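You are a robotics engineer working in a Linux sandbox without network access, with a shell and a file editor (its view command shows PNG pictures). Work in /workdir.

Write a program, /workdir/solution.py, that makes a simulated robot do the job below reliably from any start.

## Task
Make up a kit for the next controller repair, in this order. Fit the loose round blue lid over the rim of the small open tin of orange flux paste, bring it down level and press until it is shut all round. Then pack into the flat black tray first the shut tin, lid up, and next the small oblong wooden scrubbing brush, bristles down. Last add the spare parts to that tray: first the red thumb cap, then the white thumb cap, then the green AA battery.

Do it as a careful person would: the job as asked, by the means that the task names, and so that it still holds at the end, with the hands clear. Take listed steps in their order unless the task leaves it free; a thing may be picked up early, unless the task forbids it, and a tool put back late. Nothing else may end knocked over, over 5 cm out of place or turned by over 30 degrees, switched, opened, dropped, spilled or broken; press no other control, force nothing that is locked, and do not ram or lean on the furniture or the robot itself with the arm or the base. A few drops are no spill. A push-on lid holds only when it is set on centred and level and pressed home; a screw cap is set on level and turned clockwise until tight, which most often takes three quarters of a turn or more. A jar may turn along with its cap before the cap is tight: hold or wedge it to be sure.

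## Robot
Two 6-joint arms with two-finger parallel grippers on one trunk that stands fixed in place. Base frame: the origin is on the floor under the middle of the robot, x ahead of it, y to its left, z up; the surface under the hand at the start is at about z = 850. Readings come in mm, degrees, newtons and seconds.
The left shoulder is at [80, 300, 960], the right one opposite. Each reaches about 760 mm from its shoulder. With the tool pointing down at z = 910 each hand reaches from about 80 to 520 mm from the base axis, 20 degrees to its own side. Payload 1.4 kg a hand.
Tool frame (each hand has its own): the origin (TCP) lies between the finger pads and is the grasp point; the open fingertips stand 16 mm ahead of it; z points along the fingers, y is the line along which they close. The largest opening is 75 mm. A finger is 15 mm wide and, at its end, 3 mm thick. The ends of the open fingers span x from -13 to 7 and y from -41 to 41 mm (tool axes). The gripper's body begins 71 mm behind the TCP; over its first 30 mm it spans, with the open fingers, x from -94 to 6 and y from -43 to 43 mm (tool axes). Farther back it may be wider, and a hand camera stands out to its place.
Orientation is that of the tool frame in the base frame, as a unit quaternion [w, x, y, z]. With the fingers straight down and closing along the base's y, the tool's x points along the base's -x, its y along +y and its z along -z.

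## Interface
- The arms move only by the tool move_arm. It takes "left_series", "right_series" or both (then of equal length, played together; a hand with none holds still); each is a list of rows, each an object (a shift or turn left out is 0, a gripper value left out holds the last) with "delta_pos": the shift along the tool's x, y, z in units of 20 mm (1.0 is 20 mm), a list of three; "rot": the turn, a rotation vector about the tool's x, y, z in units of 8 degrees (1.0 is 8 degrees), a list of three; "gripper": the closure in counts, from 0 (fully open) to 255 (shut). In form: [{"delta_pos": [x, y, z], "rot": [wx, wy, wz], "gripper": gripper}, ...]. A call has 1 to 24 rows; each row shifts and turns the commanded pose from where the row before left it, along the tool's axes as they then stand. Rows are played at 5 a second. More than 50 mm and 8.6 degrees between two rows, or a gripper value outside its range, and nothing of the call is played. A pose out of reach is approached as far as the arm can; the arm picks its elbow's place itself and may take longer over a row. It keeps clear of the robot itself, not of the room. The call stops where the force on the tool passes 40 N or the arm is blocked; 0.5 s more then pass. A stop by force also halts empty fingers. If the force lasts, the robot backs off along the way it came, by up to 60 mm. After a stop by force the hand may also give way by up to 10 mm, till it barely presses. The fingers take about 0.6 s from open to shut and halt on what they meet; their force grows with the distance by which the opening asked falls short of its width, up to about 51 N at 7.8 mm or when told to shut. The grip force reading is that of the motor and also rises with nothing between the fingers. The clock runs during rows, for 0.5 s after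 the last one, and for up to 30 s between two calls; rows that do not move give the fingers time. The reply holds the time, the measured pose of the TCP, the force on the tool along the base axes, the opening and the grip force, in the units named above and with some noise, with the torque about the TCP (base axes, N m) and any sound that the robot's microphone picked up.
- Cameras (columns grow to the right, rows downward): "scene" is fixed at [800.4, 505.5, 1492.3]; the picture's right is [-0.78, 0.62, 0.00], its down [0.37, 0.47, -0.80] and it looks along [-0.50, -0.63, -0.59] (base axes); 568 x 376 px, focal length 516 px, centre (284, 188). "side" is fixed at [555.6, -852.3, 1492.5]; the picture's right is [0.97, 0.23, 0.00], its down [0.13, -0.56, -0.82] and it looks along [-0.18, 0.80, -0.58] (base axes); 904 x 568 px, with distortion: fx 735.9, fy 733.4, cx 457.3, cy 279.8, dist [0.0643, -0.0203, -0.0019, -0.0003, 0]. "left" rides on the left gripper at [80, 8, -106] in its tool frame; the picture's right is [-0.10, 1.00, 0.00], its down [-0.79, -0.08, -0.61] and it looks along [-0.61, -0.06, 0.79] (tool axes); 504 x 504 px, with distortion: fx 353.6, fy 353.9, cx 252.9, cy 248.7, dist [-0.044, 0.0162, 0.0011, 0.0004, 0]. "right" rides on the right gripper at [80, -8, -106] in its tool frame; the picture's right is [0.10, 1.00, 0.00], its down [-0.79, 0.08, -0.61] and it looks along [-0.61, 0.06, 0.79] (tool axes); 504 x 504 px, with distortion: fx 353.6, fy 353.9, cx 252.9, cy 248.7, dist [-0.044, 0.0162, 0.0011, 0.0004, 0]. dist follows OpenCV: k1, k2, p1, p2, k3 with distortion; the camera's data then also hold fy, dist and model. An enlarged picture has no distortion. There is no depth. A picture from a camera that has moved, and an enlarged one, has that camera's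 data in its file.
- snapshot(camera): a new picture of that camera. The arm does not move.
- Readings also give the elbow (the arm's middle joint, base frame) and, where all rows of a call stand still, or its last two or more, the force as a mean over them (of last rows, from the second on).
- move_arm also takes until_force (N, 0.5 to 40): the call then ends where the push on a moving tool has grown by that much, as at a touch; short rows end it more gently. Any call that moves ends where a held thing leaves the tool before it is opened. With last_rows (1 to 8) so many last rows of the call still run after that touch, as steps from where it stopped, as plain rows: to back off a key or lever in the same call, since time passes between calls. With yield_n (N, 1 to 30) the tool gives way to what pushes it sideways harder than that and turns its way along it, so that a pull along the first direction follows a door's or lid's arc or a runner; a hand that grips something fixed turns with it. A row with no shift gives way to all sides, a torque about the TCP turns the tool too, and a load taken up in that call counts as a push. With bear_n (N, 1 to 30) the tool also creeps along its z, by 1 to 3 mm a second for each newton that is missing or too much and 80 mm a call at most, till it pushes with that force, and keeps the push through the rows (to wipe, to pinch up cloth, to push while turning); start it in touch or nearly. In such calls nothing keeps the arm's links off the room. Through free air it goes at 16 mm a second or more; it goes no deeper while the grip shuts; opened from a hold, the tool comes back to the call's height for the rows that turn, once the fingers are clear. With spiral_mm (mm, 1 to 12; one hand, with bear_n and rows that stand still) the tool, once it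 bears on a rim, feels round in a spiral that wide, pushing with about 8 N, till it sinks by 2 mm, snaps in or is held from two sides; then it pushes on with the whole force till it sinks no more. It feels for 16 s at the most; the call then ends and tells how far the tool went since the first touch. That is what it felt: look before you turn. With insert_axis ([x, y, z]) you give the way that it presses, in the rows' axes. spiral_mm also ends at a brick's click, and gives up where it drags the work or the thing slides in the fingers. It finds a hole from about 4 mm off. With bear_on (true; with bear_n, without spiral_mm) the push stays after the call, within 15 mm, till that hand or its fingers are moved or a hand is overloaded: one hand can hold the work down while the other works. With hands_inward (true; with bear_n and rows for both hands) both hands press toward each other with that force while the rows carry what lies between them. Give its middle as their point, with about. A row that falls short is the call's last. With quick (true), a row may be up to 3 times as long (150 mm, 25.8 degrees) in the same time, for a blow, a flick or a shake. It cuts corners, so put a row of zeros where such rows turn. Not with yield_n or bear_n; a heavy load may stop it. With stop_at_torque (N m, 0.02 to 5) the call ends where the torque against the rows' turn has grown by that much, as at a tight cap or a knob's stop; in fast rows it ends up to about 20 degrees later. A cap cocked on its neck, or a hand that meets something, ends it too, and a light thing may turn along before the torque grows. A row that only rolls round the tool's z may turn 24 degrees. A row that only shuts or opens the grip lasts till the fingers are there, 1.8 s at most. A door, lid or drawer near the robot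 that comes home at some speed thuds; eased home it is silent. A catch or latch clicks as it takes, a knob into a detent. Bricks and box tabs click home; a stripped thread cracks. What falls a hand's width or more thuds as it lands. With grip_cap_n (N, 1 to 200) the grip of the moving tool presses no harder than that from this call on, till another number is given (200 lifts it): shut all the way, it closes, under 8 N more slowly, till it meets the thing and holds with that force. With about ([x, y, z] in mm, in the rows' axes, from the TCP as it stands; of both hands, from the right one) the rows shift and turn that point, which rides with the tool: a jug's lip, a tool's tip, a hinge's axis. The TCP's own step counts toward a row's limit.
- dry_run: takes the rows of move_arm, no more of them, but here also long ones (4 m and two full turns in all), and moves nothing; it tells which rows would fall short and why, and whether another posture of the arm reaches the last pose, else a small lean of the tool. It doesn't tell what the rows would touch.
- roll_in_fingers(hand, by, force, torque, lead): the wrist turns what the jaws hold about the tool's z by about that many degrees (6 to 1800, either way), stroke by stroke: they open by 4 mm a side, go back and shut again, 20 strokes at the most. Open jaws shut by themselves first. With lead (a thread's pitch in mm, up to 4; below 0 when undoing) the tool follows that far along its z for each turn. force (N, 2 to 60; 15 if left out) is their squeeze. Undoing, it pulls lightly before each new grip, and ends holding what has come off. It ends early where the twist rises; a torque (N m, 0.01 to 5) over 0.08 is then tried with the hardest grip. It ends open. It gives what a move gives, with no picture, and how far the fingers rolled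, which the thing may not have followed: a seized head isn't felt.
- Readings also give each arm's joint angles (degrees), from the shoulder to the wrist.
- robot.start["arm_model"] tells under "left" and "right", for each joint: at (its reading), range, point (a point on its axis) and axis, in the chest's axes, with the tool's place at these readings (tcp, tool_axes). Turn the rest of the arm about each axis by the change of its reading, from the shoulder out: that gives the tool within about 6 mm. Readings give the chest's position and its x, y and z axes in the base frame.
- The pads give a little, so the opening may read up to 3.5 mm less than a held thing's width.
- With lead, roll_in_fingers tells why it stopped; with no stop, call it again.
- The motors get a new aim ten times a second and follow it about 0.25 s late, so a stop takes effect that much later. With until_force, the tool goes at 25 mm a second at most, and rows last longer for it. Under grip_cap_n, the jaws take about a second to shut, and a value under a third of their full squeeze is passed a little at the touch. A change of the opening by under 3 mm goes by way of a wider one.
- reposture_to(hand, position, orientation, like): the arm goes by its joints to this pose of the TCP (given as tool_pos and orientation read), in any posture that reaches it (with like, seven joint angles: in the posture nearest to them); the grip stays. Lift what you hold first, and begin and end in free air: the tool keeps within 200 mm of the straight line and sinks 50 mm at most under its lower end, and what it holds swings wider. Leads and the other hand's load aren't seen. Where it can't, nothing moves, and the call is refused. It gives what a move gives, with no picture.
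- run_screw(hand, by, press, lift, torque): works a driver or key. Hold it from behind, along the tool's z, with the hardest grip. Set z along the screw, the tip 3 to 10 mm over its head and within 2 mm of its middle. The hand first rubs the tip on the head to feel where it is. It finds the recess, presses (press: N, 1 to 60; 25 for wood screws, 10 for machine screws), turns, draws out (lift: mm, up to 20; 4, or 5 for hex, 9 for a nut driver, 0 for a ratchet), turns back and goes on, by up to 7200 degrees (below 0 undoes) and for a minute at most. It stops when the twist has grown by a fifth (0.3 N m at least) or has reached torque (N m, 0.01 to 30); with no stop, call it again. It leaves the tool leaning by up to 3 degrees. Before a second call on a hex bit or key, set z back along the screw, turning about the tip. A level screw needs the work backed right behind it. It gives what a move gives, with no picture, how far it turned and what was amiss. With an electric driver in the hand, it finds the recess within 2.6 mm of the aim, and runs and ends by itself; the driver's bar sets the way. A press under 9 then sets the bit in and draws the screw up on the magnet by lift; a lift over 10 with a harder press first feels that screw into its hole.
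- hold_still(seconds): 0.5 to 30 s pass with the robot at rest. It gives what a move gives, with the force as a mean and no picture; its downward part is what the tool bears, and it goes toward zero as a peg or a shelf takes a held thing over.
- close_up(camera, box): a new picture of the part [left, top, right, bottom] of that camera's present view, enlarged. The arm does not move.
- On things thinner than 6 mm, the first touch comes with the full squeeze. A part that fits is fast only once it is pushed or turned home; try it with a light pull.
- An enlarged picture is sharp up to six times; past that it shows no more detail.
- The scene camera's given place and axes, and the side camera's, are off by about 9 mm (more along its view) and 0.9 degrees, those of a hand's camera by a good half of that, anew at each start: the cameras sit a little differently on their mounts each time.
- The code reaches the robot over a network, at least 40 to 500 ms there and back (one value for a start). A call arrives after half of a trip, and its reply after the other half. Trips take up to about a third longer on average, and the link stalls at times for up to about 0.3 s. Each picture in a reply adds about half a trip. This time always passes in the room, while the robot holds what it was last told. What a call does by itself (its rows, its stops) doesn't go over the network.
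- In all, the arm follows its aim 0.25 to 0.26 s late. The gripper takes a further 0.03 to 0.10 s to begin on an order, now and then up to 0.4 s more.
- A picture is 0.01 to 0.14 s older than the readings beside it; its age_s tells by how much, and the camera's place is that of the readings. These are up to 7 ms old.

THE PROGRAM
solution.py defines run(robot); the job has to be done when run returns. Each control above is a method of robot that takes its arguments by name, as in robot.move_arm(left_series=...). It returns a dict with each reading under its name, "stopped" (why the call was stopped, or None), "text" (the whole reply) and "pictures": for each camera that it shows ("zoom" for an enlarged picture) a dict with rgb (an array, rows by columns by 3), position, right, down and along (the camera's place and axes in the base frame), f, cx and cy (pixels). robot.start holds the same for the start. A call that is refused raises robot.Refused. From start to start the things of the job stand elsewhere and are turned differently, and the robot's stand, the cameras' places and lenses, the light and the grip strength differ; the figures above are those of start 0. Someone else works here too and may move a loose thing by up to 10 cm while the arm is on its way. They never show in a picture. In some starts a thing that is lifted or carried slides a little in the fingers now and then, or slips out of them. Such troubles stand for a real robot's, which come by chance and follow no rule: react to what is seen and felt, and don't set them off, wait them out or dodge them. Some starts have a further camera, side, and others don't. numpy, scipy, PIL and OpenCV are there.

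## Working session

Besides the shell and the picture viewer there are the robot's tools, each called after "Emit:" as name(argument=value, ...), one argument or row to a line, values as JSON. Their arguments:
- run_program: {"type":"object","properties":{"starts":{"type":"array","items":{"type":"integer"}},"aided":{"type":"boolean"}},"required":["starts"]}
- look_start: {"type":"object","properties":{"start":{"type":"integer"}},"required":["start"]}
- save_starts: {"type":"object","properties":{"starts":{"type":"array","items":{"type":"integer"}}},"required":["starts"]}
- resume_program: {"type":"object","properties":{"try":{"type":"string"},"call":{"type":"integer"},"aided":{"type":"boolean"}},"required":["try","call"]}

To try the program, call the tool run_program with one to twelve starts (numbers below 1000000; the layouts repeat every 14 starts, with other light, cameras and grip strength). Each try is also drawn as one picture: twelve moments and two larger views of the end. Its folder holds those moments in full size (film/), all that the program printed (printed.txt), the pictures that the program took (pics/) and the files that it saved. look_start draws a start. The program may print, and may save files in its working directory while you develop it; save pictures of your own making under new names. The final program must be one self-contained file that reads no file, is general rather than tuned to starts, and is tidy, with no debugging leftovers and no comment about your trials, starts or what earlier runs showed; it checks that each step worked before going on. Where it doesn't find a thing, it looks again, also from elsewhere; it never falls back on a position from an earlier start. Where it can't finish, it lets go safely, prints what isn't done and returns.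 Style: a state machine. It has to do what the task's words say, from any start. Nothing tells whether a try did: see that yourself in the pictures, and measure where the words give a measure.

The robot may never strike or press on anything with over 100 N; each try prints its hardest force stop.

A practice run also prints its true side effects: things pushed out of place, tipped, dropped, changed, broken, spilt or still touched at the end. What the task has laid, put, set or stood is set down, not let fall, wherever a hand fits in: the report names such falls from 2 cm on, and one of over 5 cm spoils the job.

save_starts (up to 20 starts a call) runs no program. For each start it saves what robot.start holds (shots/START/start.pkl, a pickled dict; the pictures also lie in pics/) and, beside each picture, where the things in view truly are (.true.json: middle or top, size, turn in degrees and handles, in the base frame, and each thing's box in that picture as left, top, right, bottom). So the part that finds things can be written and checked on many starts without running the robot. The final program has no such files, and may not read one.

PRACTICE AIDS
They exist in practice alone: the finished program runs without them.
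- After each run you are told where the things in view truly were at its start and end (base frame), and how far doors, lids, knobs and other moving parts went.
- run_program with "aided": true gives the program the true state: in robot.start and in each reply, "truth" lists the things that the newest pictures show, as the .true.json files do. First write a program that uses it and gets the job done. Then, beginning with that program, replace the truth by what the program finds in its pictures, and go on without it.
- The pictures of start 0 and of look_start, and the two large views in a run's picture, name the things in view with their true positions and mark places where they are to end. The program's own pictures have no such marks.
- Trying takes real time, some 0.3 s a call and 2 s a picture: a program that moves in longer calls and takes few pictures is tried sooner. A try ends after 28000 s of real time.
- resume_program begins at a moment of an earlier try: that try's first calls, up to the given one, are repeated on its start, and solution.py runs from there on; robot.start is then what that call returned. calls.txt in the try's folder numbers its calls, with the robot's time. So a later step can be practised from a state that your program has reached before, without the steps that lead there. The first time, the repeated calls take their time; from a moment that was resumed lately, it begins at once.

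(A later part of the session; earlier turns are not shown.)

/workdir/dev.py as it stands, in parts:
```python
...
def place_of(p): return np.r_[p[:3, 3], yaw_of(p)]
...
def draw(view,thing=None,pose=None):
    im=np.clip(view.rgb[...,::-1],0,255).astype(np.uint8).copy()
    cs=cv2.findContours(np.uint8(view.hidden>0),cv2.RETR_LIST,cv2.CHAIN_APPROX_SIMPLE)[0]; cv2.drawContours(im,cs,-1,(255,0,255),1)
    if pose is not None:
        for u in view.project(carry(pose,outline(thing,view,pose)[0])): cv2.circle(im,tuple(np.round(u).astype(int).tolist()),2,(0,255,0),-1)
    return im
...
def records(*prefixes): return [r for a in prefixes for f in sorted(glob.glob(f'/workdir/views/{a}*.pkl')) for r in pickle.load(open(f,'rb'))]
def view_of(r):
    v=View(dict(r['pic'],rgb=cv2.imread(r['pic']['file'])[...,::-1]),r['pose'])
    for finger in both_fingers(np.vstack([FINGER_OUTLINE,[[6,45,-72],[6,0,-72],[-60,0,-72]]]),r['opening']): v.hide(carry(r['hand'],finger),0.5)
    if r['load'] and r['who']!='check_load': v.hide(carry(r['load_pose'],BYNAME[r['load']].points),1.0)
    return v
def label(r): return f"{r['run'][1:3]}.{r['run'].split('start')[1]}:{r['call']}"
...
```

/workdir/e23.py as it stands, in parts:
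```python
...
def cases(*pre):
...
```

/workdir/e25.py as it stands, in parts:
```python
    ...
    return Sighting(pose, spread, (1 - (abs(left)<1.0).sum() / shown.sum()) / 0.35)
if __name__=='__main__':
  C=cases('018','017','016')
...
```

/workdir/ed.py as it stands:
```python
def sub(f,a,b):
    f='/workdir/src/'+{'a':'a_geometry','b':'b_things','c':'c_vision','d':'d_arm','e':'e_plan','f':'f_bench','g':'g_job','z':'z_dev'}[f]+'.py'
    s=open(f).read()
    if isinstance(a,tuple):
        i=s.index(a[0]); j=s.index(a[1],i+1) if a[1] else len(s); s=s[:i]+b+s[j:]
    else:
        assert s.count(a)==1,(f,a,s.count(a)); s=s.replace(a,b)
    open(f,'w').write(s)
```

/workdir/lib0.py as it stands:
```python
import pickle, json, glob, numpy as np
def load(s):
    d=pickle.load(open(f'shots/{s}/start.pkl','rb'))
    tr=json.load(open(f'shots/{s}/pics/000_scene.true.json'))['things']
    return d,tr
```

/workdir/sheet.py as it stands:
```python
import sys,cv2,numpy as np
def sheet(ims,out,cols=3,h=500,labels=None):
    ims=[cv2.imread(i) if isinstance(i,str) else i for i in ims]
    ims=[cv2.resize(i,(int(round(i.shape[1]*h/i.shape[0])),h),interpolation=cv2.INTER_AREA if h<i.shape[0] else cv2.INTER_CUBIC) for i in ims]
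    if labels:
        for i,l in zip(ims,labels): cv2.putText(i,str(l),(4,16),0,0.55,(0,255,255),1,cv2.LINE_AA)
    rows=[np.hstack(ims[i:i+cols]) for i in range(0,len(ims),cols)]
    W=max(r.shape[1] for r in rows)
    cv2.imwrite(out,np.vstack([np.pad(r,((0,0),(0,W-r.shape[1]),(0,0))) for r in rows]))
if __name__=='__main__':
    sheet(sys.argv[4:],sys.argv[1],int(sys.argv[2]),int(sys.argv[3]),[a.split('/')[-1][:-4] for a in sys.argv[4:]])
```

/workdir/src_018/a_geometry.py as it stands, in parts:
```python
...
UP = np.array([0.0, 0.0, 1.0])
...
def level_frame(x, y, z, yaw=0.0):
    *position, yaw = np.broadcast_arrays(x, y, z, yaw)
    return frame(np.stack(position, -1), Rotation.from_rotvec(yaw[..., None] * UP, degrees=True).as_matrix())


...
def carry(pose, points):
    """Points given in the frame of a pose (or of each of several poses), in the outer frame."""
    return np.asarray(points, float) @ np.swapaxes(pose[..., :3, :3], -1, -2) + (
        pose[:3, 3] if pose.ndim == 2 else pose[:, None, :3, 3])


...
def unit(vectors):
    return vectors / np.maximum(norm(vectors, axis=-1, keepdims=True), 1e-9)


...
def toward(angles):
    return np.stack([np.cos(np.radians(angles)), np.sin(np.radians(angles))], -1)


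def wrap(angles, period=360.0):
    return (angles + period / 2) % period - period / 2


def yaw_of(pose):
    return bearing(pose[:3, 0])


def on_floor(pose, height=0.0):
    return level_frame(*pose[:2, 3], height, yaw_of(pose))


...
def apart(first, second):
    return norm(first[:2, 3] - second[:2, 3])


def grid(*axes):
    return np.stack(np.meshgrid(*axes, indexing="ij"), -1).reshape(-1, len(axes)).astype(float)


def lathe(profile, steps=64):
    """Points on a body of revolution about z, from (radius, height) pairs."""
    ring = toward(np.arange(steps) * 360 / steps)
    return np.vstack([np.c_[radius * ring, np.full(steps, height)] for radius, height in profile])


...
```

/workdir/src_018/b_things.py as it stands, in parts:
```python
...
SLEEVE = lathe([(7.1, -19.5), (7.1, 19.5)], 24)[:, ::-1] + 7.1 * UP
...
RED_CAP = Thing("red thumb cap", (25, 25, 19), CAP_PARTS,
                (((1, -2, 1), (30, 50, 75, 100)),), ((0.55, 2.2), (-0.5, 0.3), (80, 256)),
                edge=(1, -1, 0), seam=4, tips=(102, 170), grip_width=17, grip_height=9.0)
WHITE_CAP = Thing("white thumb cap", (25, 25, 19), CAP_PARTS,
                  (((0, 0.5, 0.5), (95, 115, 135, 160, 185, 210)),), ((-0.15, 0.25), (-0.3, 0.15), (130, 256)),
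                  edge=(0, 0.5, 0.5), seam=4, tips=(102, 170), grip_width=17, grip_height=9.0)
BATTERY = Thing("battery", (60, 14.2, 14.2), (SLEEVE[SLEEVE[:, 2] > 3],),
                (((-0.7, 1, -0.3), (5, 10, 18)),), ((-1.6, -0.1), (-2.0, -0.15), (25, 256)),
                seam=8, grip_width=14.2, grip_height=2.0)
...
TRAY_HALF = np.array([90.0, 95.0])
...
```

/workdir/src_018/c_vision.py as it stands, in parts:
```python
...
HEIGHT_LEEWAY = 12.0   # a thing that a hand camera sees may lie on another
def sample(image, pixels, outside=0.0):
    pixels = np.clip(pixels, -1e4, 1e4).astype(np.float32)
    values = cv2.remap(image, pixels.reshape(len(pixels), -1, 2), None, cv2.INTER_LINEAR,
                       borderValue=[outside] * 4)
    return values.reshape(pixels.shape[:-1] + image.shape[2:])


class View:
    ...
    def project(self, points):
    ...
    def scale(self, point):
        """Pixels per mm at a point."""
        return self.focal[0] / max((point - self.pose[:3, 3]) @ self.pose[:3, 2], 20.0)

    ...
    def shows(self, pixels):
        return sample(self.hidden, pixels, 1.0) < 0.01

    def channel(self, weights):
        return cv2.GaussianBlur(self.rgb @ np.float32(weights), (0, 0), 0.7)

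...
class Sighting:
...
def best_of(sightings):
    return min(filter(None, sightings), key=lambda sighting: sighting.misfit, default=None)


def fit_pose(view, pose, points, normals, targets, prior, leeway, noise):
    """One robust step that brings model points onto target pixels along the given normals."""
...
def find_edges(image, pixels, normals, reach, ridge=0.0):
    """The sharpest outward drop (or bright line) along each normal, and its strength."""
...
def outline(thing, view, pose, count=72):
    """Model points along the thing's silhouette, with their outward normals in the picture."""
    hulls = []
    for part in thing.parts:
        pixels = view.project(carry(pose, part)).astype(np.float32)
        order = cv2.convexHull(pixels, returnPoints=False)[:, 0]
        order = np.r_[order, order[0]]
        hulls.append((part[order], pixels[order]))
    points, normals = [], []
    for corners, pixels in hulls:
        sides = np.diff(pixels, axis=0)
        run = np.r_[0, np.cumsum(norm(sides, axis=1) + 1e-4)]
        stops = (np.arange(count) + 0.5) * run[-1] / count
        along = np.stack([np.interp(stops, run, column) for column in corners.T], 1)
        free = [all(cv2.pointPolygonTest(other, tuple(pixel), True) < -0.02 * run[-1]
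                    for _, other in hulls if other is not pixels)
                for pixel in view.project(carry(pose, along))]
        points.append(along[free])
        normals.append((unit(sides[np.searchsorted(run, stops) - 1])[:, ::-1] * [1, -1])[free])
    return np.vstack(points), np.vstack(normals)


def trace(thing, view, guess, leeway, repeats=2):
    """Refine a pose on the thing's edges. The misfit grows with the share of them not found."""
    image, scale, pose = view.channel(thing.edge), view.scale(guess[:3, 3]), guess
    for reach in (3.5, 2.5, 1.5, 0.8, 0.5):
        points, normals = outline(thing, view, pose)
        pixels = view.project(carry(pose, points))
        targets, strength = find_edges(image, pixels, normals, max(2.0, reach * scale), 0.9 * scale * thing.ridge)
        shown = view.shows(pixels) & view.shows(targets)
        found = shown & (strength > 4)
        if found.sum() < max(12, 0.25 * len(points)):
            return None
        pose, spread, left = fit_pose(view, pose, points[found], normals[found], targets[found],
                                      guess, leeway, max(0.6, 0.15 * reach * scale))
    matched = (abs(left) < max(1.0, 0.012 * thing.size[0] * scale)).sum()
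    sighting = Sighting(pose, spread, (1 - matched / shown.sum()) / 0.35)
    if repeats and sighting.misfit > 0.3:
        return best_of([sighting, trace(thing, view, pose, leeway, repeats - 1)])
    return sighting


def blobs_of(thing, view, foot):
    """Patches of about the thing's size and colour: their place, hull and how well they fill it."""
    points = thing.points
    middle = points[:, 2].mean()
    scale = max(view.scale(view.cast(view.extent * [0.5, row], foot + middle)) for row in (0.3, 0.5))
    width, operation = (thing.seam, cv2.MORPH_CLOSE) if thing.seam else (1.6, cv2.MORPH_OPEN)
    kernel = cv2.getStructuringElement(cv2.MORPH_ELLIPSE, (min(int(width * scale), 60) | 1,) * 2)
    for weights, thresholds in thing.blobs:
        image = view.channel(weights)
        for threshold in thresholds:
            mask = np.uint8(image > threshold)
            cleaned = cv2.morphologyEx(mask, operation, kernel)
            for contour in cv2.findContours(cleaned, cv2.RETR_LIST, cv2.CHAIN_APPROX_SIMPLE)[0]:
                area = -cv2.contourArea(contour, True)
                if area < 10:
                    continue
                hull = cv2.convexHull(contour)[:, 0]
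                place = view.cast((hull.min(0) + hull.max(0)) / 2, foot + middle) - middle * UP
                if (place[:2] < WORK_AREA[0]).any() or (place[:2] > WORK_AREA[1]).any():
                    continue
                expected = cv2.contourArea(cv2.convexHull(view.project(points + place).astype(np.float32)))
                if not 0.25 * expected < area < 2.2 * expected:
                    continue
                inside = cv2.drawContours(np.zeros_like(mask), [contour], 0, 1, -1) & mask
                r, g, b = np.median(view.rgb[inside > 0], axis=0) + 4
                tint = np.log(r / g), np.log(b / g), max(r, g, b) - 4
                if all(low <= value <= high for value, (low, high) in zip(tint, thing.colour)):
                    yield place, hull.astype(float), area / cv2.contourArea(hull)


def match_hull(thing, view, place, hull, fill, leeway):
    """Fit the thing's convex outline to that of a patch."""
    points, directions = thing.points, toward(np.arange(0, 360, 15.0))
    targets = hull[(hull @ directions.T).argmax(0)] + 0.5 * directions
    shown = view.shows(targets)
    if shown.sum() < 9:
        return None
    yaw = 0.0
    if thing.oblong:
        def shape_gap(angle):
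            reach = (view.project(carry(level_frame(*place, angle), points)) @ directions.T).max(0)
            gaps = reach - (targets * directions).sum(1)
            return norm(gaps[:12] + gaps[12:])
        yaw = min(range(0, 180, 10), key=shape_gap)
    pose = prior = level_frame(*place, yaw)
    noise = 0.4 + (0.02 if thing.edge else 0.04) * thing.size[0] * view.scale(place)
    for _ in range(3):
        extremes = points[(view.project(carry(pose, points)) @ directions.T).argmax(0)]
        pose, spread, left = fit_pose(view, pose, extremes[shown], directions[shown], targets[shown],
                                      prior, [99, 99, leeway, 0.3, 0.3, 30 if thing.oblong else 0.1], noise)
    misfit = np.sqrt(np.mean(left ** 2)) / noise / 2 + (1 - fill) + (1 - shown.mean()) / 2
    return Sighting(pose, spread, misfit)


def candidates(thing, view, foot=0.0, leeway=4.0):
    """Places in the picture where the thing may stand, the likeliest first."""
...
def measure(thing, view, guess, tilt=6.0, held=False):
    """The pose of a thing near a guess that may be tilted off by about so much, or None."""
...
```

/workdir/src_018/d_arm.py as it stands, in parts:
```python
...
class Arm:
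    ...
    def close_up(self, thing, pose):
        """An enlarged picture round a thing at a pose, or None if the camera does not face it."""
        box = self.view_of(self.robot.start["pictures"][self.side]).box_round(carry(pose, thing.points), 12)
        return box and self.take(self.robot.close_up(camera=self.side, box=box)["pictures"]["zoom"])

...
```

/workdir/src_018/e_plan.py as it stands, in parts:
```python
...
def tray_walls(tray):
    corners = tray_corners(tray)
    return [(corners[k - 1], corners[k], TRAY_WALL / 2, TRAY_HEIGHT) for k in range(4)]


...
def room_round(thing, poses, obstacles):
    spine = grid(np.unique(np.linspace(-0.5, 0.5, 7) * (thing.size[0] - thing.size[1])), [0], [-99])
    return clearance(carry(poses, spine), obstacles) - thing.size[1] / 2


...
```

View /workdir/v/a.png

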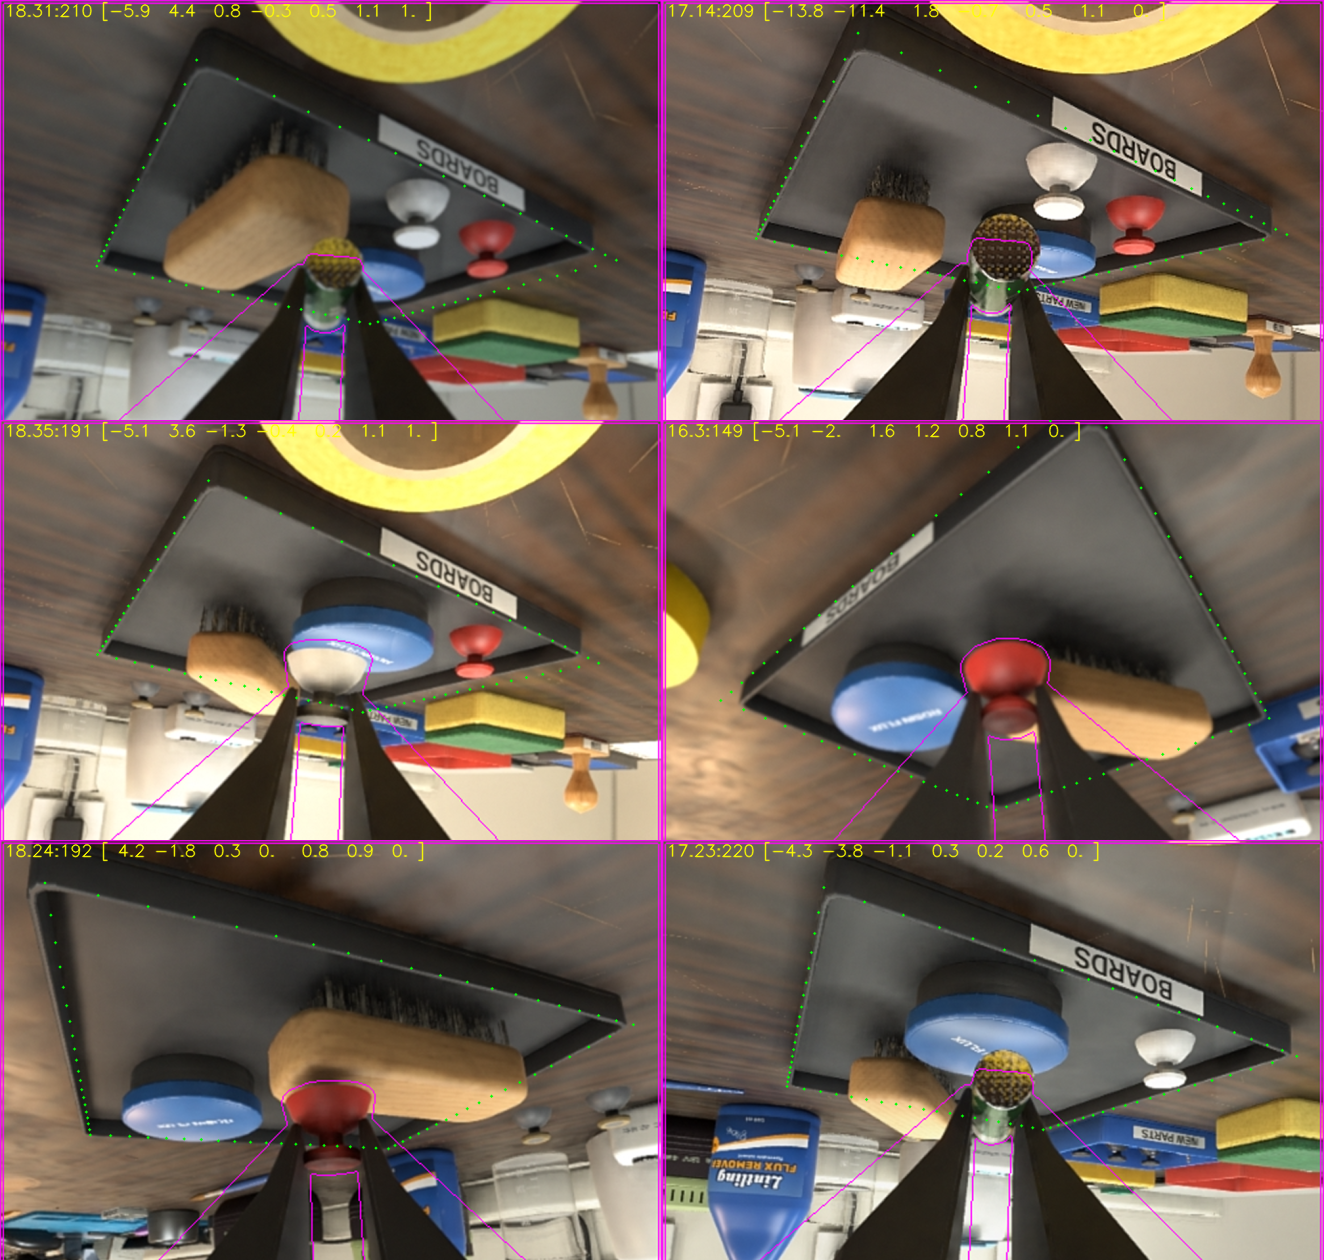

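```bash
cd /workdir && cat > e26.py <<'E'
from e25 import *
def trace_tray(view, guess, leeway=[99,99,3,1,1,10], reaches=(6,4,3,2), P=(0.5,11.5,2,2), search=True):
    image, pose = 60*np.log(view.channel((0, 0.3, 0.7))+10), guess
    camera = carry(inv(guess), view.pose[:3, 3])
    points, ways = [], []
    for outward in toward(np.arange(0, 360, 90)):
        along = outward[::-1] * [-1, 1]
        inset, height = P[:2] if camera[:2] @ outward > abs(TRAY_HALF @ outward) else P[2:]
        points += [[*(outward * (TRAY_HALF - inset) + share * along * TRAY_HALF), height] for share in np.linspace(-0.9, 0.9, 30)]
        ways += [[*along, 0]] * 30
    points, ways = np.array(points), np.array(ways)
    pixels = view.project(carry(pose, points))
    normals = unit(view.project(carry(pose, points + ways)) - pixels)[:, ::-1] * [-1, 1]
    if search:
        poses = guess @ level_frame(*grid(np.arange(-14,15,1.4),np.arange(-14,15,1.4),[-3,0,3],np.arange(-3,4)).T)
        px = view.project(carry(poses, points))
        c = np.clip(sample(image, px - 2.5*normals) - sample(image, px + 2.5*normals), -5, 15) * view.shows(pixels)
        pose = poses[c.sum(1).argmax()]
    for reach in reaches:
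        pixels = view.project(carry(pose, points))
        targets, strength = find_edges(image, pixels, normals, reach)
        shown = view.shows(pixels) & view.shows(targets)
        found = shown & (strength > 4)
        if found.sum() < 20: return None
        pose, spread, left = fit_pose(view, pose, points[found], normals[found], targets[found], guess, leeway, max(0.6, 0.15 * reach))
    return Sighting(pose, spread, (1 - (abs(left)<1.0).sum() / shown.sum()) / 0.35)
if __name__=='__main__':
  C=[r for r in cases('018','017','016') if r['load']!='battery']
  room=lambda r,T:room_round(RED_CAP,level_frame(*r['slot'],0)[None],tray_walls(on_floor(T)))[0]
  def rep(n,f):
    S=[f(r) for r in C]; E=np.array([room(r,s)-room(r,r['true']) for r,s in zip(C,S)]); k=np.argsort(-abs(E))[:5]
    print(n,'mean',round(E.mean(),1),'sd',round(E.std(),1),'flip',sum(abs(wrap(yaw_of(s)-yaw_of(r['true']),180))>45 for r,s in zip(C,S)),[(label(C[i]),C[i]['load'][:5],round(E[i])) for i in k])
  rep('old',lambda r:r['old'])
  rep('icp',lambda r:best_of(trace_tray(view_of(r),r['old']@level_frame(0,0,0,a),reaches=(20,14,9,5,3,2),search=False) for a in (0,90)).pose)
  rep('icp1',lambda r:best_of(trace_tray(view_of(r),r['old']@level_frame(0,0,0,a),reaches=(20,14,9,5,3,2),search=False) for a in (0,)).pose)
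  rep('grid',lambda r:best_of(trace_tray(view_of(r),r['old']@level_frame(0,0,0,a)) for a in (0,90)).pose)
  rep('grid1',lambda r:best_of(trace_tray(view_of(r),r['old']@level_frame(0,0,0,a)) for a in (0,)).pose)
E
time python3 e26.py
```

```text
old mean 1.4 sd 4.1 flip 10 [('16.10:109', 'brush', 15), ('18.35:110', 'brush', -12), ('18.32:182', 'white', 10), ('18.35:191', 'white', 9), ('17.18:188', 'white', 8)]
icp mean 0.2 sd 3.6 flip 23 [('18.28:76', 'shut ', 14), ('17.14:70', 'shut ', 13), ('18.32:182', 'white', 11), ('18.31:78', 'shut ', 11), ('16.3:111', 'brush', 10)]
icp1 mean 0.6 sd 3.5 flip 10 [('17.18:74', 'shut ', 12), ('18.32:182', 'white', 11), ('18.35:110', 'brush', -10), ('18.32:75', 'shut ', 9), ('18.35:191', 'white', 9)]
grid mean -0.2 sd 2.5 flip 8 [('17.22:139', 'brush', 15), ('18.31:182', 'white', 6), ('18.24:112', 'shut ', -5), ('17.27:181', 'red t', -5), ('17.19:118', 'brush', -5)]
grid1 mean -0.3 sd 2.1 flip 10 [('18.31:182', 'white', 6), ('16.2:77', 'shut ', -5), ('17.19:118', 'brush', -5), ('18.35:110', 'brush', -5), ('17.15:71', 'shut ', -4)]
real	0m41.691s
user	0m38.691s
sys	0m4.514s
```

```bash
cd /workdir && diff -rq src src_018; cat > e27.py <<'E'
from dev import *
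rows=[]
for r in records('01'):
    if r['who']=='examine' and r['thing']=='white thumb cap':
        v=view_of(r); s=measure(WHITE_CAP,v,r['guess'])
        if not s: print('none',label(r)); continue
        p,n=outline(WHITE_CAP,v,s.pose); px=v.project(carry(s.pose,p)); sc=v.scale(s.pose[:3,3])
        i=np.median(sample(v.rgb,px-2.5*sc*n),0); o=np.median(sample(v.rgb,px+4*sc*n),0)
        rows.append((round(float(i[1:].mean()/o[1:].mean()),2),label(r),r['state'],i,o,round(s.misfit,2)))
rows.sort(key=lambda x:x[0]); print(len(rows))
for x in rows[:14]: print(*x)
print(np.percentile([x[5] for x in rows],[50,90,99,100]))
E
python3 e27.py
```

```text
none 18.29:226
140
1.12 18.32:200 APPROACH [98.5 82.  65.1] [77.7 69.  62. ] 0.97
1.31 18.32:195 FIND_NEXT [93.5 93.3 80.5] [83.8 70.7 62.5] 0.67
1.7 18.36:205 FIND_NEXT [162.7 148.8 136.1] [89.2 85.3 82.2] 0.11
1.74 17.22:270 INSPECT [186.  182.4 176.9] [100.9 103.6 103.2] 0.03
1.75 17.22:233 FIND_NEXT [164.9 164.6 159.6] [90.1 92.8 92.9] 0.0
1.75 18.36:241 INSPECT [171.1 156.7 144.1] [92.4 88.1 84.2] 0.09
1.81 18.29:227 INSPECT [185.1 169.  167. ] [91.8 95.1 91. ] 0.67
1.83 16.9:191 FIND_NEXT [163.7 157.5 142.2] [86.8 84.6 79. ] 0.03
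1.86 18.29:192 FIND_NEXT [179.4 166.7 155.6] [84.8 88.6 84.9] 0.67
1.91 16.10:206 FIND_NEXT [159.  152.4 137.1] [78.8 77.6 74. ] 0.03
1.92 18.37:200 FIND_NEXT [175.8 124.3 111. ] [65.  63.3 59.4] 0.49
1.95 18.37:231 INSPECT [185.  131.7 117.9] [67.6 66.  62.1] 0.44
1.96 16.10:253 INSPECT [157.2 150.7 135.7] [76.  74.9 71. ] 0.06
1.97 17.23:239 INSPECT [174.7 168.8 154.5] [82.8 83.8 80.2] 0.0
[0.  0.4 0.7 1. ]
```

```bash
cd /workdir && cat > e28.py <<'E'
from dev import *
R=[r for r in records('01') if r['who']=='examine' and r['thing']=='battery']
print(len(R)); ims=[];lab=[]
for r in R[::max(1,len(R)//12)][:12]:
    v=view_of(r); s=measure(BATTERY,v,r['guess'])
    lg=np.log(cv2.GaussianBlur(v.rgb,(0,0),1)+6); g=np.clip(128+200*(lg[...,1]-.5*lg[...,0]-.5*lg[...,2]),0,255).astype(np.uint8)
    ims+=[draw(v,BATTERY,s and s.pose),cv2.cvtColor(g,cv2.COLOR_GRAY2BGR)]; lab+=[label(r),r['state']]
sheet(ims,'v/a.png',6,250,lab)
E
python3 e28.py
```

```text
135
```

View /workdir/v/a.png

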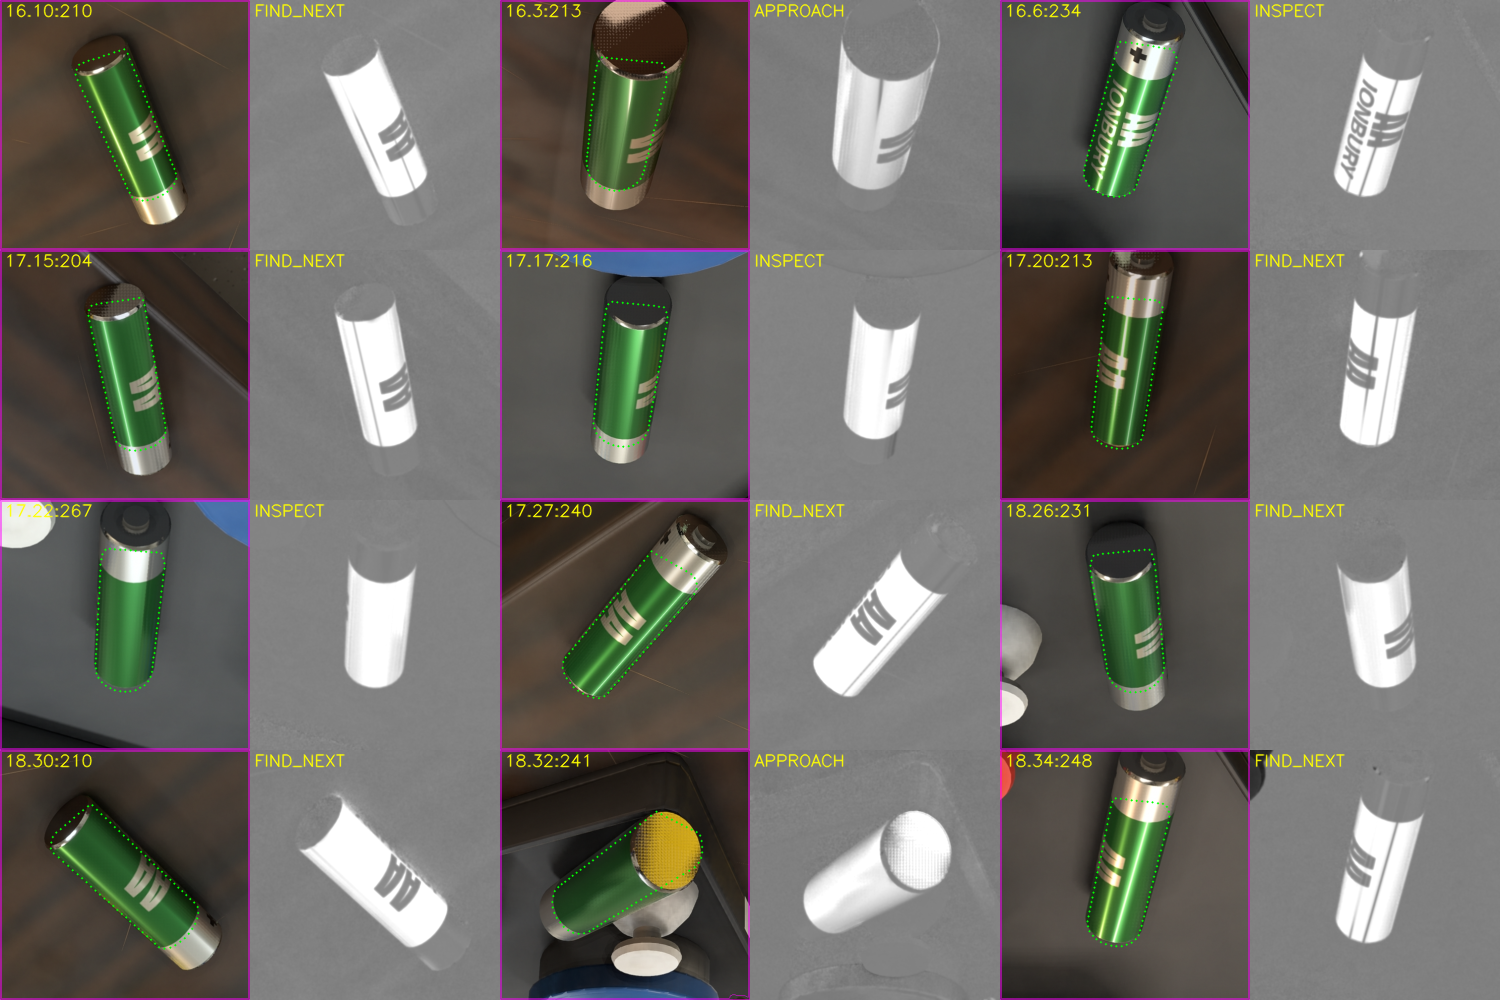

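```bash
cd /workdir && python3 - <<'E'
from ed import sub
# things
sub('b',('    edge: tuple = None','    seam: float'),'''    edge: tuple           # RGB weights in which its outline is sharp
    ridge: bool = False   # the outline is a thin bright line instead of a step
    sleeve: bool = False  # only its curved side is coloured, and darkly toward the edges
    contrast: float = -np.inf   # by so much at least it stands out from what lies round it
''')
sub('b','SLEEVE = lathe([(7.1, -19.5), (7.1, 19.5)], 24)','SLEEVE = lathe([(7.1, -19.5), (7.1, 19.5)], 48)')
sub('b','edge=(0, 0.5, 0.5), seam=4,','edge=(0, 0.5, 0.5), contrast=35, seam=4,')
sub('b','(SLEEVE[SLEEVE[:, 2] > 3],),','(SLEEVE,),')
sub('b','                seam=8, grip_width=14.2','                edge=(-1.5, 3, -1.5), sleeve=True, seam=8, grip_width=14.2')
# vision
sub('c','''    def channel(self, weights):
        return cv2.GaussianBlur(self.rgb @ np.float32(weights), (0, 0), 0.7)
''','''    def channel(self, weights, logs=False):
        return cv2.GaussianBlur((60 * np.log(self.rgb + 8) if logs else self.rgb) @ np.float32(weights), (0, 0), 0.7)
''')
sub('c','''def outline(thing, view, pose, count=72):''','''def sleeve_border(rings, camera):
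    """Indices of the points round that side of a cylinder which faces the camera."""
    ring = rings[:len(rings) // 2]
    facing = ((ring - ring.mean(0)) * (camera - ring)).sum(1)
    arc = np.roll(np.arange(len(ring)), -facing.argmin())
    arc = arc[facing[arc] > 0]
    return np.r_[arc, len(ring) + arc[::-1]]


def outline(thing, view, pose, count=72):''')
sub('c','''        order = cv2.convexHull(pixels, returnPoints=False)[:, 0]
''','''        if thing.sleeve:
            order = sleeve_border(part, carry(inv(pose), view.pose[:3, 3]))
        else:
            order = cv2.convexHull(pixels, returnPoints=False)[:, 0]
''')
sub('c','''    matched = (abs(left) <''','''    inside, outside = (np.median(sample(image, pixels + side * scale * normals)[shown]) for side in (-2.5, 4))
    if inside - outside < thing.contrast:
        return None
    matched = (abs(left) <''')
sub('c',('    if not thing.edge:\n        found','def measure_tipped'),'''    if thing.oblong and held:
        sighting = trace(thing, view, guess, [4, 1.5, 6, 1.5, tilt / 2, 1.5], repeats=0)
    else:
        sighting = trace(thing, view, guess, [99, 99, HEIGHT_LEEWAY, tilt, tilt, 30 if thing.oblong else tilt])
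    return sighting if sighting and sighting.misfit < (0.5 if held else 1) else None


''')
sub('c','(0.02 if thing.edge else 0.04)','(0.04 if thing.sleeve else 0.02)')
sub('d','view = self.load.edge and self.close_up(self.load, self.load_pose)','view = self.close_up(self.load, self.load_pose)')
E
cat > e29.py <<'E'
from dev import *
R=[r for r in records('01') if r['who']=='examine' and r['thing']=='battery']
rows=[]
for r in R:
    v=view_of(r); s=trace(BATTERY,v,r['guess'],[99,99,12,6,6,30]); t=r['truth']['battery']
    if not s: print('none',label(r)); continue
    e=(inv(level_frame(*t['centre'][:2],t['foot_top_z'][0]-850,t['yaw']))@s.pose)
    rows.append((s.misfit,r,s,np.r_[e[:3,3],wrap(yaw_of(e),180),np.degrees(np.arcsin(s.pose[2,0]))*np.sign((s.pose[:2,3]-v.pose[:2,3])@s.pose[:2,0]),np.sqrt(s.spread[2,2])]))
E=np.array([x[3] for x in rows if '32' not in x[1]['run']]); print(np.median(E,0),E.std(0),np.percentile([x[0] for x in rows],[50,75,90,97]))
rows.sort(key=lambda x:-x[0]); pick=rows[:14]+rows[30::25][:4]
for m,r,s,e in pick: print(label(r),round(m,2),e)
sheet([draw(view_of(r),BATTERY,s.pose) for m,r,s,e in pick],'v/a.png',6,250,[label(r)+f' {m:.1f}' for m,r,s,e in pick])
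E
python3 e29.py
```

```text
[ 4.8  1.4  3.   0.4 -1.8  0.8] [8.  5.8 3.4 1.1 1.6 0.3] [0.  0.1 0.2 0.8]
18.32:248 1.63 [-24.4   6.3  -6.8  -3.4   6.5   0.8]
18.31:224 1.19 [-4.   3.6  2.4  0.1 -1.   0.8]
18.31:221 1.07 [-3.   3.6  3.1  0.4  0.1  0.9]
18.32:235 0.79 [-22.2  13.2   1.2 -16.1 -16.4   0.5]
16.9:198 0.75 [-10.4  -5.6  -0.2   0.4 -10.9   0.6]
18.32:252 0.71 [ 3.4  4.   6.   2.9 -1.9  1.5]
18.24:291 0.67 [-24.7   6.7  -7.4  -0.5   0.8   1.1]
18.32:254 0.67 [-0.9  5.1  2.2  3.6  0.9  1.3]
18.24:287 0.63 [-17.2   3.8  -2.5  -0.3  -0.2   1.3]
16.5:214 0.6 [-6.8 -4.3 -2.   0.5 -4.5  0.6]
18.36:212 0.56 [13.8  2.9 -1.3  2.9 -9.8  0.5]
16.5:219 0.52 [-13.8  -6.4  -5.5   0.4  -4.2   0.7]
18.32:241 0.24 [ 6.3  7.4 10.5 -2.5 -9.7  0.4]
18.35:213 0.2 [ 0.1  3.8 -4.5 -0.4  0.7  0.5]
16.10:250 0.08 [-11.9   0.4   4.7  -0.   -1.5   0.8]
18.33:221 0.08 [10.  -6.3  2.1  2.3 -1.7  0.4]
17.21:274 0.04 [ 0.3  2.5 -1.3  0.1 -0.9  1.2]
17.15:204 0.0 [12.5  3.4  4.9 -0.5 -3.6  0.9]
```

View /workdir/v/a.png

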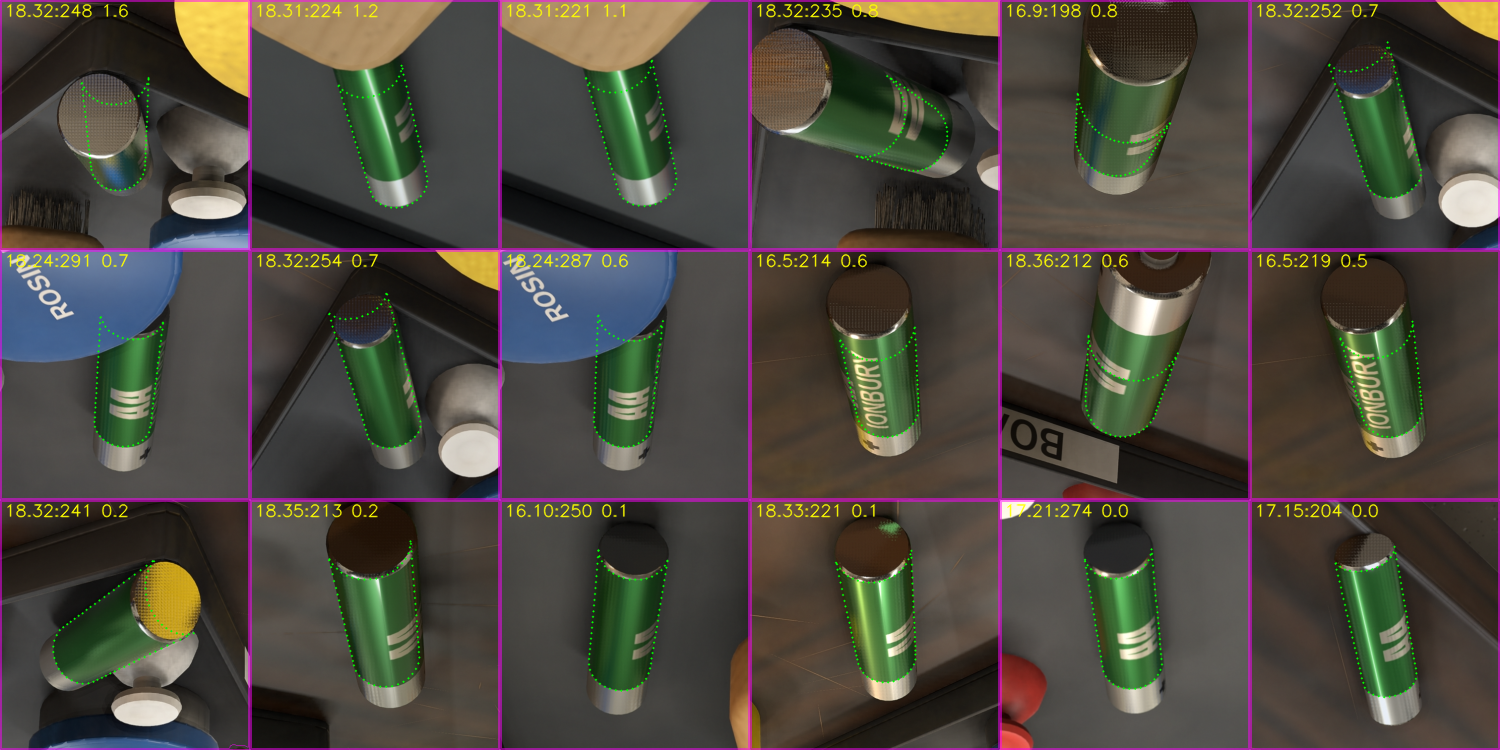

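```bash
cd /workdir && python3 - <<'E'
from ed import sub
sub('c',('def sleeve_border(','    points, normals = [], []\n    for corners, pixels in hulls'),'''def borders(thing, view, pose):
    """For each part of the thing, its points on the silhouette, in order."""
    if not thing.sleeve:
        return [part[cv2.convexHull(view.project(carry(pose, part)).astype(np.float32), returnPoints=False)[:, 0]]
                for part in thing.parts]
    first, second = np.split(thing.points, 2)
    facing = ((first - first.mean(0)) * (carry(inv(pose), view.pose[:3, 3]) - first)).sum(1)
    arc = np.roll(np.arange(len(first)), -facing.argmin())
    arc = arc[facing[arc] >= min(0, np.percentile(facing, 75))]
    return [np.vstack([first[arc], second[arc[::-1]]])]


def outline(thing, view, pose, count=72):
    """Model points spread evenly along the thing's silhouette, with their outward normals in the picture."""
    loops = [np.vstack([border, border[0]]) for border in borders(thing, view, pose)]
    hulls = [(loop, view.project(carry(pose, loop)).astype(np.float32)) for loop in loops]
''')
sub('c','view.channel(thing.edge), view.scale','view.channel(thing.edge, thing.sleeve), view.scale')
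sub('c','        image = view.channel(weights)\n','        image = view.channel(weights, thing.sleeve)\n')
sub('c',('    points, directions = thing.points, toward','    misfit = np.sqrt(np.mean'),'''    directions = toward(np.arange(0, 360, 15.0))
    targets = hull[(hull @ directions.T).argmax(0)] + 0.5 * directions
    shown = view.shows(targets)
    if shown.sum() < 9:
        return None

    def extremes(pose):
        points = np.vstack(borders(thing, view, pose))
        return points[(view.project(carry(pose, points)) @ directions.T).argmax(0)]

    def shape_gap(pose):
        gaps = ((view.project(carry(pose, extremes(pose))) - targets) * directions).sum(1)
        return norm(gaps[:12] + gaps[12:])

    pose = prior = min(level_frame(*place, range(0, 180, 10) if thing.oblong else [0]), key=shape_gap)
    noise = 0.4 + 0.02 * thing.size[0] * view.scale(place)
    for _ in range(3):
        pose, spread, left = fit_pose(view, pose, extremes(pose)[shown], directions[shown], targets[shown],
                                      prior, [99, 99, leeway, 0.3, 0.3, 30 if thing.oblong else 0.1], noise)
''')
sub('b','(((-0.7, 1, -0.3), (5, 10, 18)),)','(((-0.7, 1, -0.3), (5, 10, 17)),)')
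sub('b','edge=(-1.5, 3, -1.5)','edge=(-1.8, 3, -1.2)')
E
cat > e29.py <<'E'
from dev import *
import dataclasses
A=records('01'); P=[]
for a,b in pairwise(A):
    if a['who']=='see' and b['who']=='examine' and b['thing']=='battery':
        c=candidates(BATTERY,view_of(a),0,12); c=[m for m in c if apart(m.pose,b['guess'])<50]
        if not c: print('no candidate',label(a)); continue
        P.append((b,view_of(b),c[0]))
print(len(P),'cand misfit',np.round(np.percentile([p[2].misfit for p in P],[50,75,90,97]),2).tolist(),'z',np.percentile([p[2].pose[2,3] for p in P],[5,50,95]))
for rad,half in ((7.1,19.5),(7.25,19.5),(7.25,20.25),(7.25,20)):
  B=dataclasses.replace(BATTERY,parts=(lathe([(rad,-half),(rad,half)],48)[:,::-1]+rad*UP,))
  rows=[]
  for r,v,c in P:
    s=trace(B,v,c.pose,[99,99,12,6,6,30]); t=r['truth']['battery']
    if not s: print('none',label(r)); continue
    e=(inv(level_frame(*t['centre'][:2],t['foot_top_z'][0]-850,t['yaw']))@s.pose)
    rows.append((s.misfit,r,s,np.r_[e[:3,3],wrap(yaw_of(e),180),np.degrees(np.arcsin(s.pose[2,0]))*np.sign((s.pose[:2,3]-v.pose[:2,3])@s.pose[:2,0]),np.sqrt(s.spread[2,2])]))
  E=np.array([x[3] for x in rows if '32' not in x[1]['run']]); print(rad,half,np.median(E,0),E.std(0),np.percentile([x[0] for x in rows],[50,75,90,97]))
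rows.sort(key=lambda x:-x[0]-abs(x[3][2])/10); pick=rows[:18]
for m,r,s,e in pick: print(label(r),round(m,2),e)
sheet([draw(view_of(r),B,s.pose) for m,r,s,e in pick],'v/a.png',6,250,[label(r)+f' {m:.1f}' for m,r,s,e in pick])
E
python3 e29.py
```

```text
no candidate 17.25:230
no candidate 17.25:235
no candidate 18.32:247
132 cand misfit [0.25, 0.28, 0.32, 0.6] z [-9.8 -3.7  0.1]
7.1 19.5 [ 5.   1.3  3.1  0.4 -2.   0.8] [7.8 5.8 3.5 1.1 1.3 0.3] [0.  0.  0.1 0.7]
7.25 19.5 [ 2.6  1.3  0.   0.4 -1.2  0.8] [7.7 5.9 3.  1.  0.9 0.3] [0.  0.  0.1 0.5]
7.25 20.25 [ 2.5  1.3 -0.1  0.4 -2.6  0.9] [7.7 6.1 3.7 1.1 1.3 0.3] [0.  0.1 0.4 0.6]
7.25 20 [ 2.6  1.3 -0.1  0.3 -2.1  0.8] [7.6 6.1 3.6 1.1 1.2 0.3] [0.  0.1 0.2 0.6]
18.24:287 0.71 [-32.    4.3 -13.7  -0.3   0.9   1.2]
18.24:291 0.67 [-29.9   6.7 -11.8  -0.4   0.4   1.1]
18.35:209 0.04 [  5.7  12.5 -15.1   0.3   1.4   1.1]
18.32:254 0.63 [-0.9  3.5  7.1  1.2 -8.2  1. ]
18.32:252 0.67 [ 0.1  3.6  6.4  0.7 -9.7  0.9]
18.28:198 0.0 [  5.3   5.7 -11.8   0.1   0.6   0.8]
17.14:186 0.0 [  6.4   7.1 -11.4   0.    0.4   1. ]
18.32:223 0.41 [ -9.2   2.4   7.3  48.3 -14.5   1.4]
17.21:251 0.0 [  4.2   9.9 -11.1  -1.3  -1.7   2.1]
18.32:241 0.24 [ 2.3  4.7  7.2 -5.7 -6.8  0.5]
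18.32:235 0.08 [  1.7   5.7   8.6  -2.1 -12.4   0.3]
17.19:239 0.08 [-5.4 -9.1 -7.9  2.2  0.   1.2]
17.21:276 0.04 [-8.1  3.1 -7.7  0.2 -0.5  1. ]
17.19:204 0.48 [ 8.9 -1.4 -3.  -0.2 -0.   0.9]
17.23:200 0.04 [-4.   4.5 -7.3 -1.8 -2.5  1.3]
17.27:240 0.08 [11.5 12.3 -6.9  0.2 -1.9  1.1]
17.25:223 0.44 [ 5.3 -8.3 -3.   0.7  0.2  0.9]
18.32:229 0.16 [ 1.8 -0.1  5.7 -7.5 -8.5  0.3]
```

View /workdir/v/a.png

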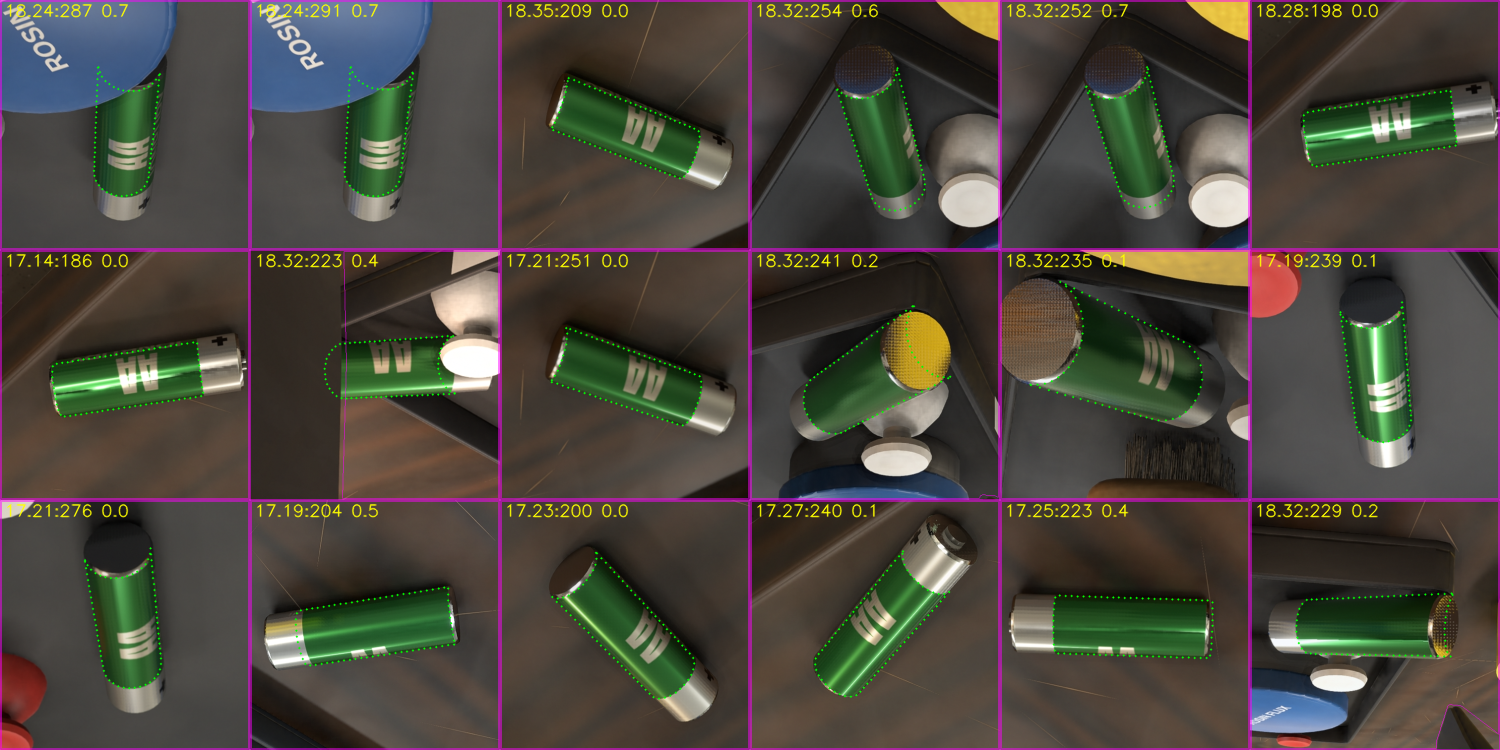

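```bash
cd /workdir && sed -i 's/((7.1,19.5),(7.25,19.5),(7.25,20.25),(7.25,20))/((7.2,19),(7.25,19.2),(7.25,18.8),(7.25,19))/; s/pick=rows\[:18\]/pick=rows[:10]/' e29.py && python3 e29.py && cat > e30.py <<'E'
from dev import *
ims=[];lab=[]
for r in records('017_start25'):
    if r['call'] in (230,235):
        v=view_of(r); ims+=[draw(v)[:250,130:380],cv2.cvtColor(np.clip(v.channel((-.7,1,-.3),True)*8,0,255).astype(np.uint8),cv2.COLOR_GRAY2BGR)[:250,130:380]]; lab+=[label(r),'']
        for b in blobs_of(BATTERY,v,0): m=match_hull(BATTERY,v,*b,12); print(b[0],b[2],m and (m.misfit,place_of(m.pose)))
sheet(ims,'v/a.png',4,350,lab)
E
python3 e30.py
```

```text
no candidate 17.25:230
no candidate 17.25:235
no candidate 18.32:247
132 cand misfit [0.25, 0.28, 0.32, 0.6] z [-9.8 -3.7  0.1]
7.2 19 [ 3.4  1.2  0.9  0.3 -0.4  0.8] [7.6 5.7 2.8 0.8 0.8 0.3] [0.  0.  0.1 0.5]
7.25 19.2 [ 2.3  1.2  0.1  0.3 -0.5  0.8] [7.7 5.8 2.8 0.8 0.7 0.3] [0.  0.  0.1 0.5]
7.25 18.8 [2.1 1.2 0.2 0.3 0.4 0.8] [7.7 5.8 2.7 0.9 0.9 0.3] [0.  0.  0.1 0.5]
7.25 19 [ 2.3  1.2  0.1  0.3 -0.1  0.8] [7.7 5.8 2.7 0.8 0.7 0.3] [0.  0.  0.1 0.5]
18.24:287 0.67 [-32.3   4.2 -13.3  -0.2   1.6   1.2]
18.31:221 1.51 [-12.7   4.5  -1.4   0.2  -0.7   0.9]
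18.24:291 0.56 [-28.6   6.5 -10.3  -0.3   1.8   1.1]
18.32:254 0.63 [-0.5  3.6  7.2  1.5 -7.1  0.9]
18.32:235 0.08 [  2.3   5.2   8.8  -0.6 -11.9   0.4]
18.32:241 0.28 [ 1.   4.   6.5 -8.3 -4.7  0.5]
18.32:223 0.31 [ -8.2   5.    6.1  42.9 -12.    1.3]
17.19:239 0.04 [-6.4 -9.1 -8.2  2.4  3.   1.2]
18.32:252 0.12 [  2.2   3.8   6.3   0.  -12.2   1.1]
17.21:274 0.0 [-7.2  2.8 -7.2  0.2  1.5  1. ]
```

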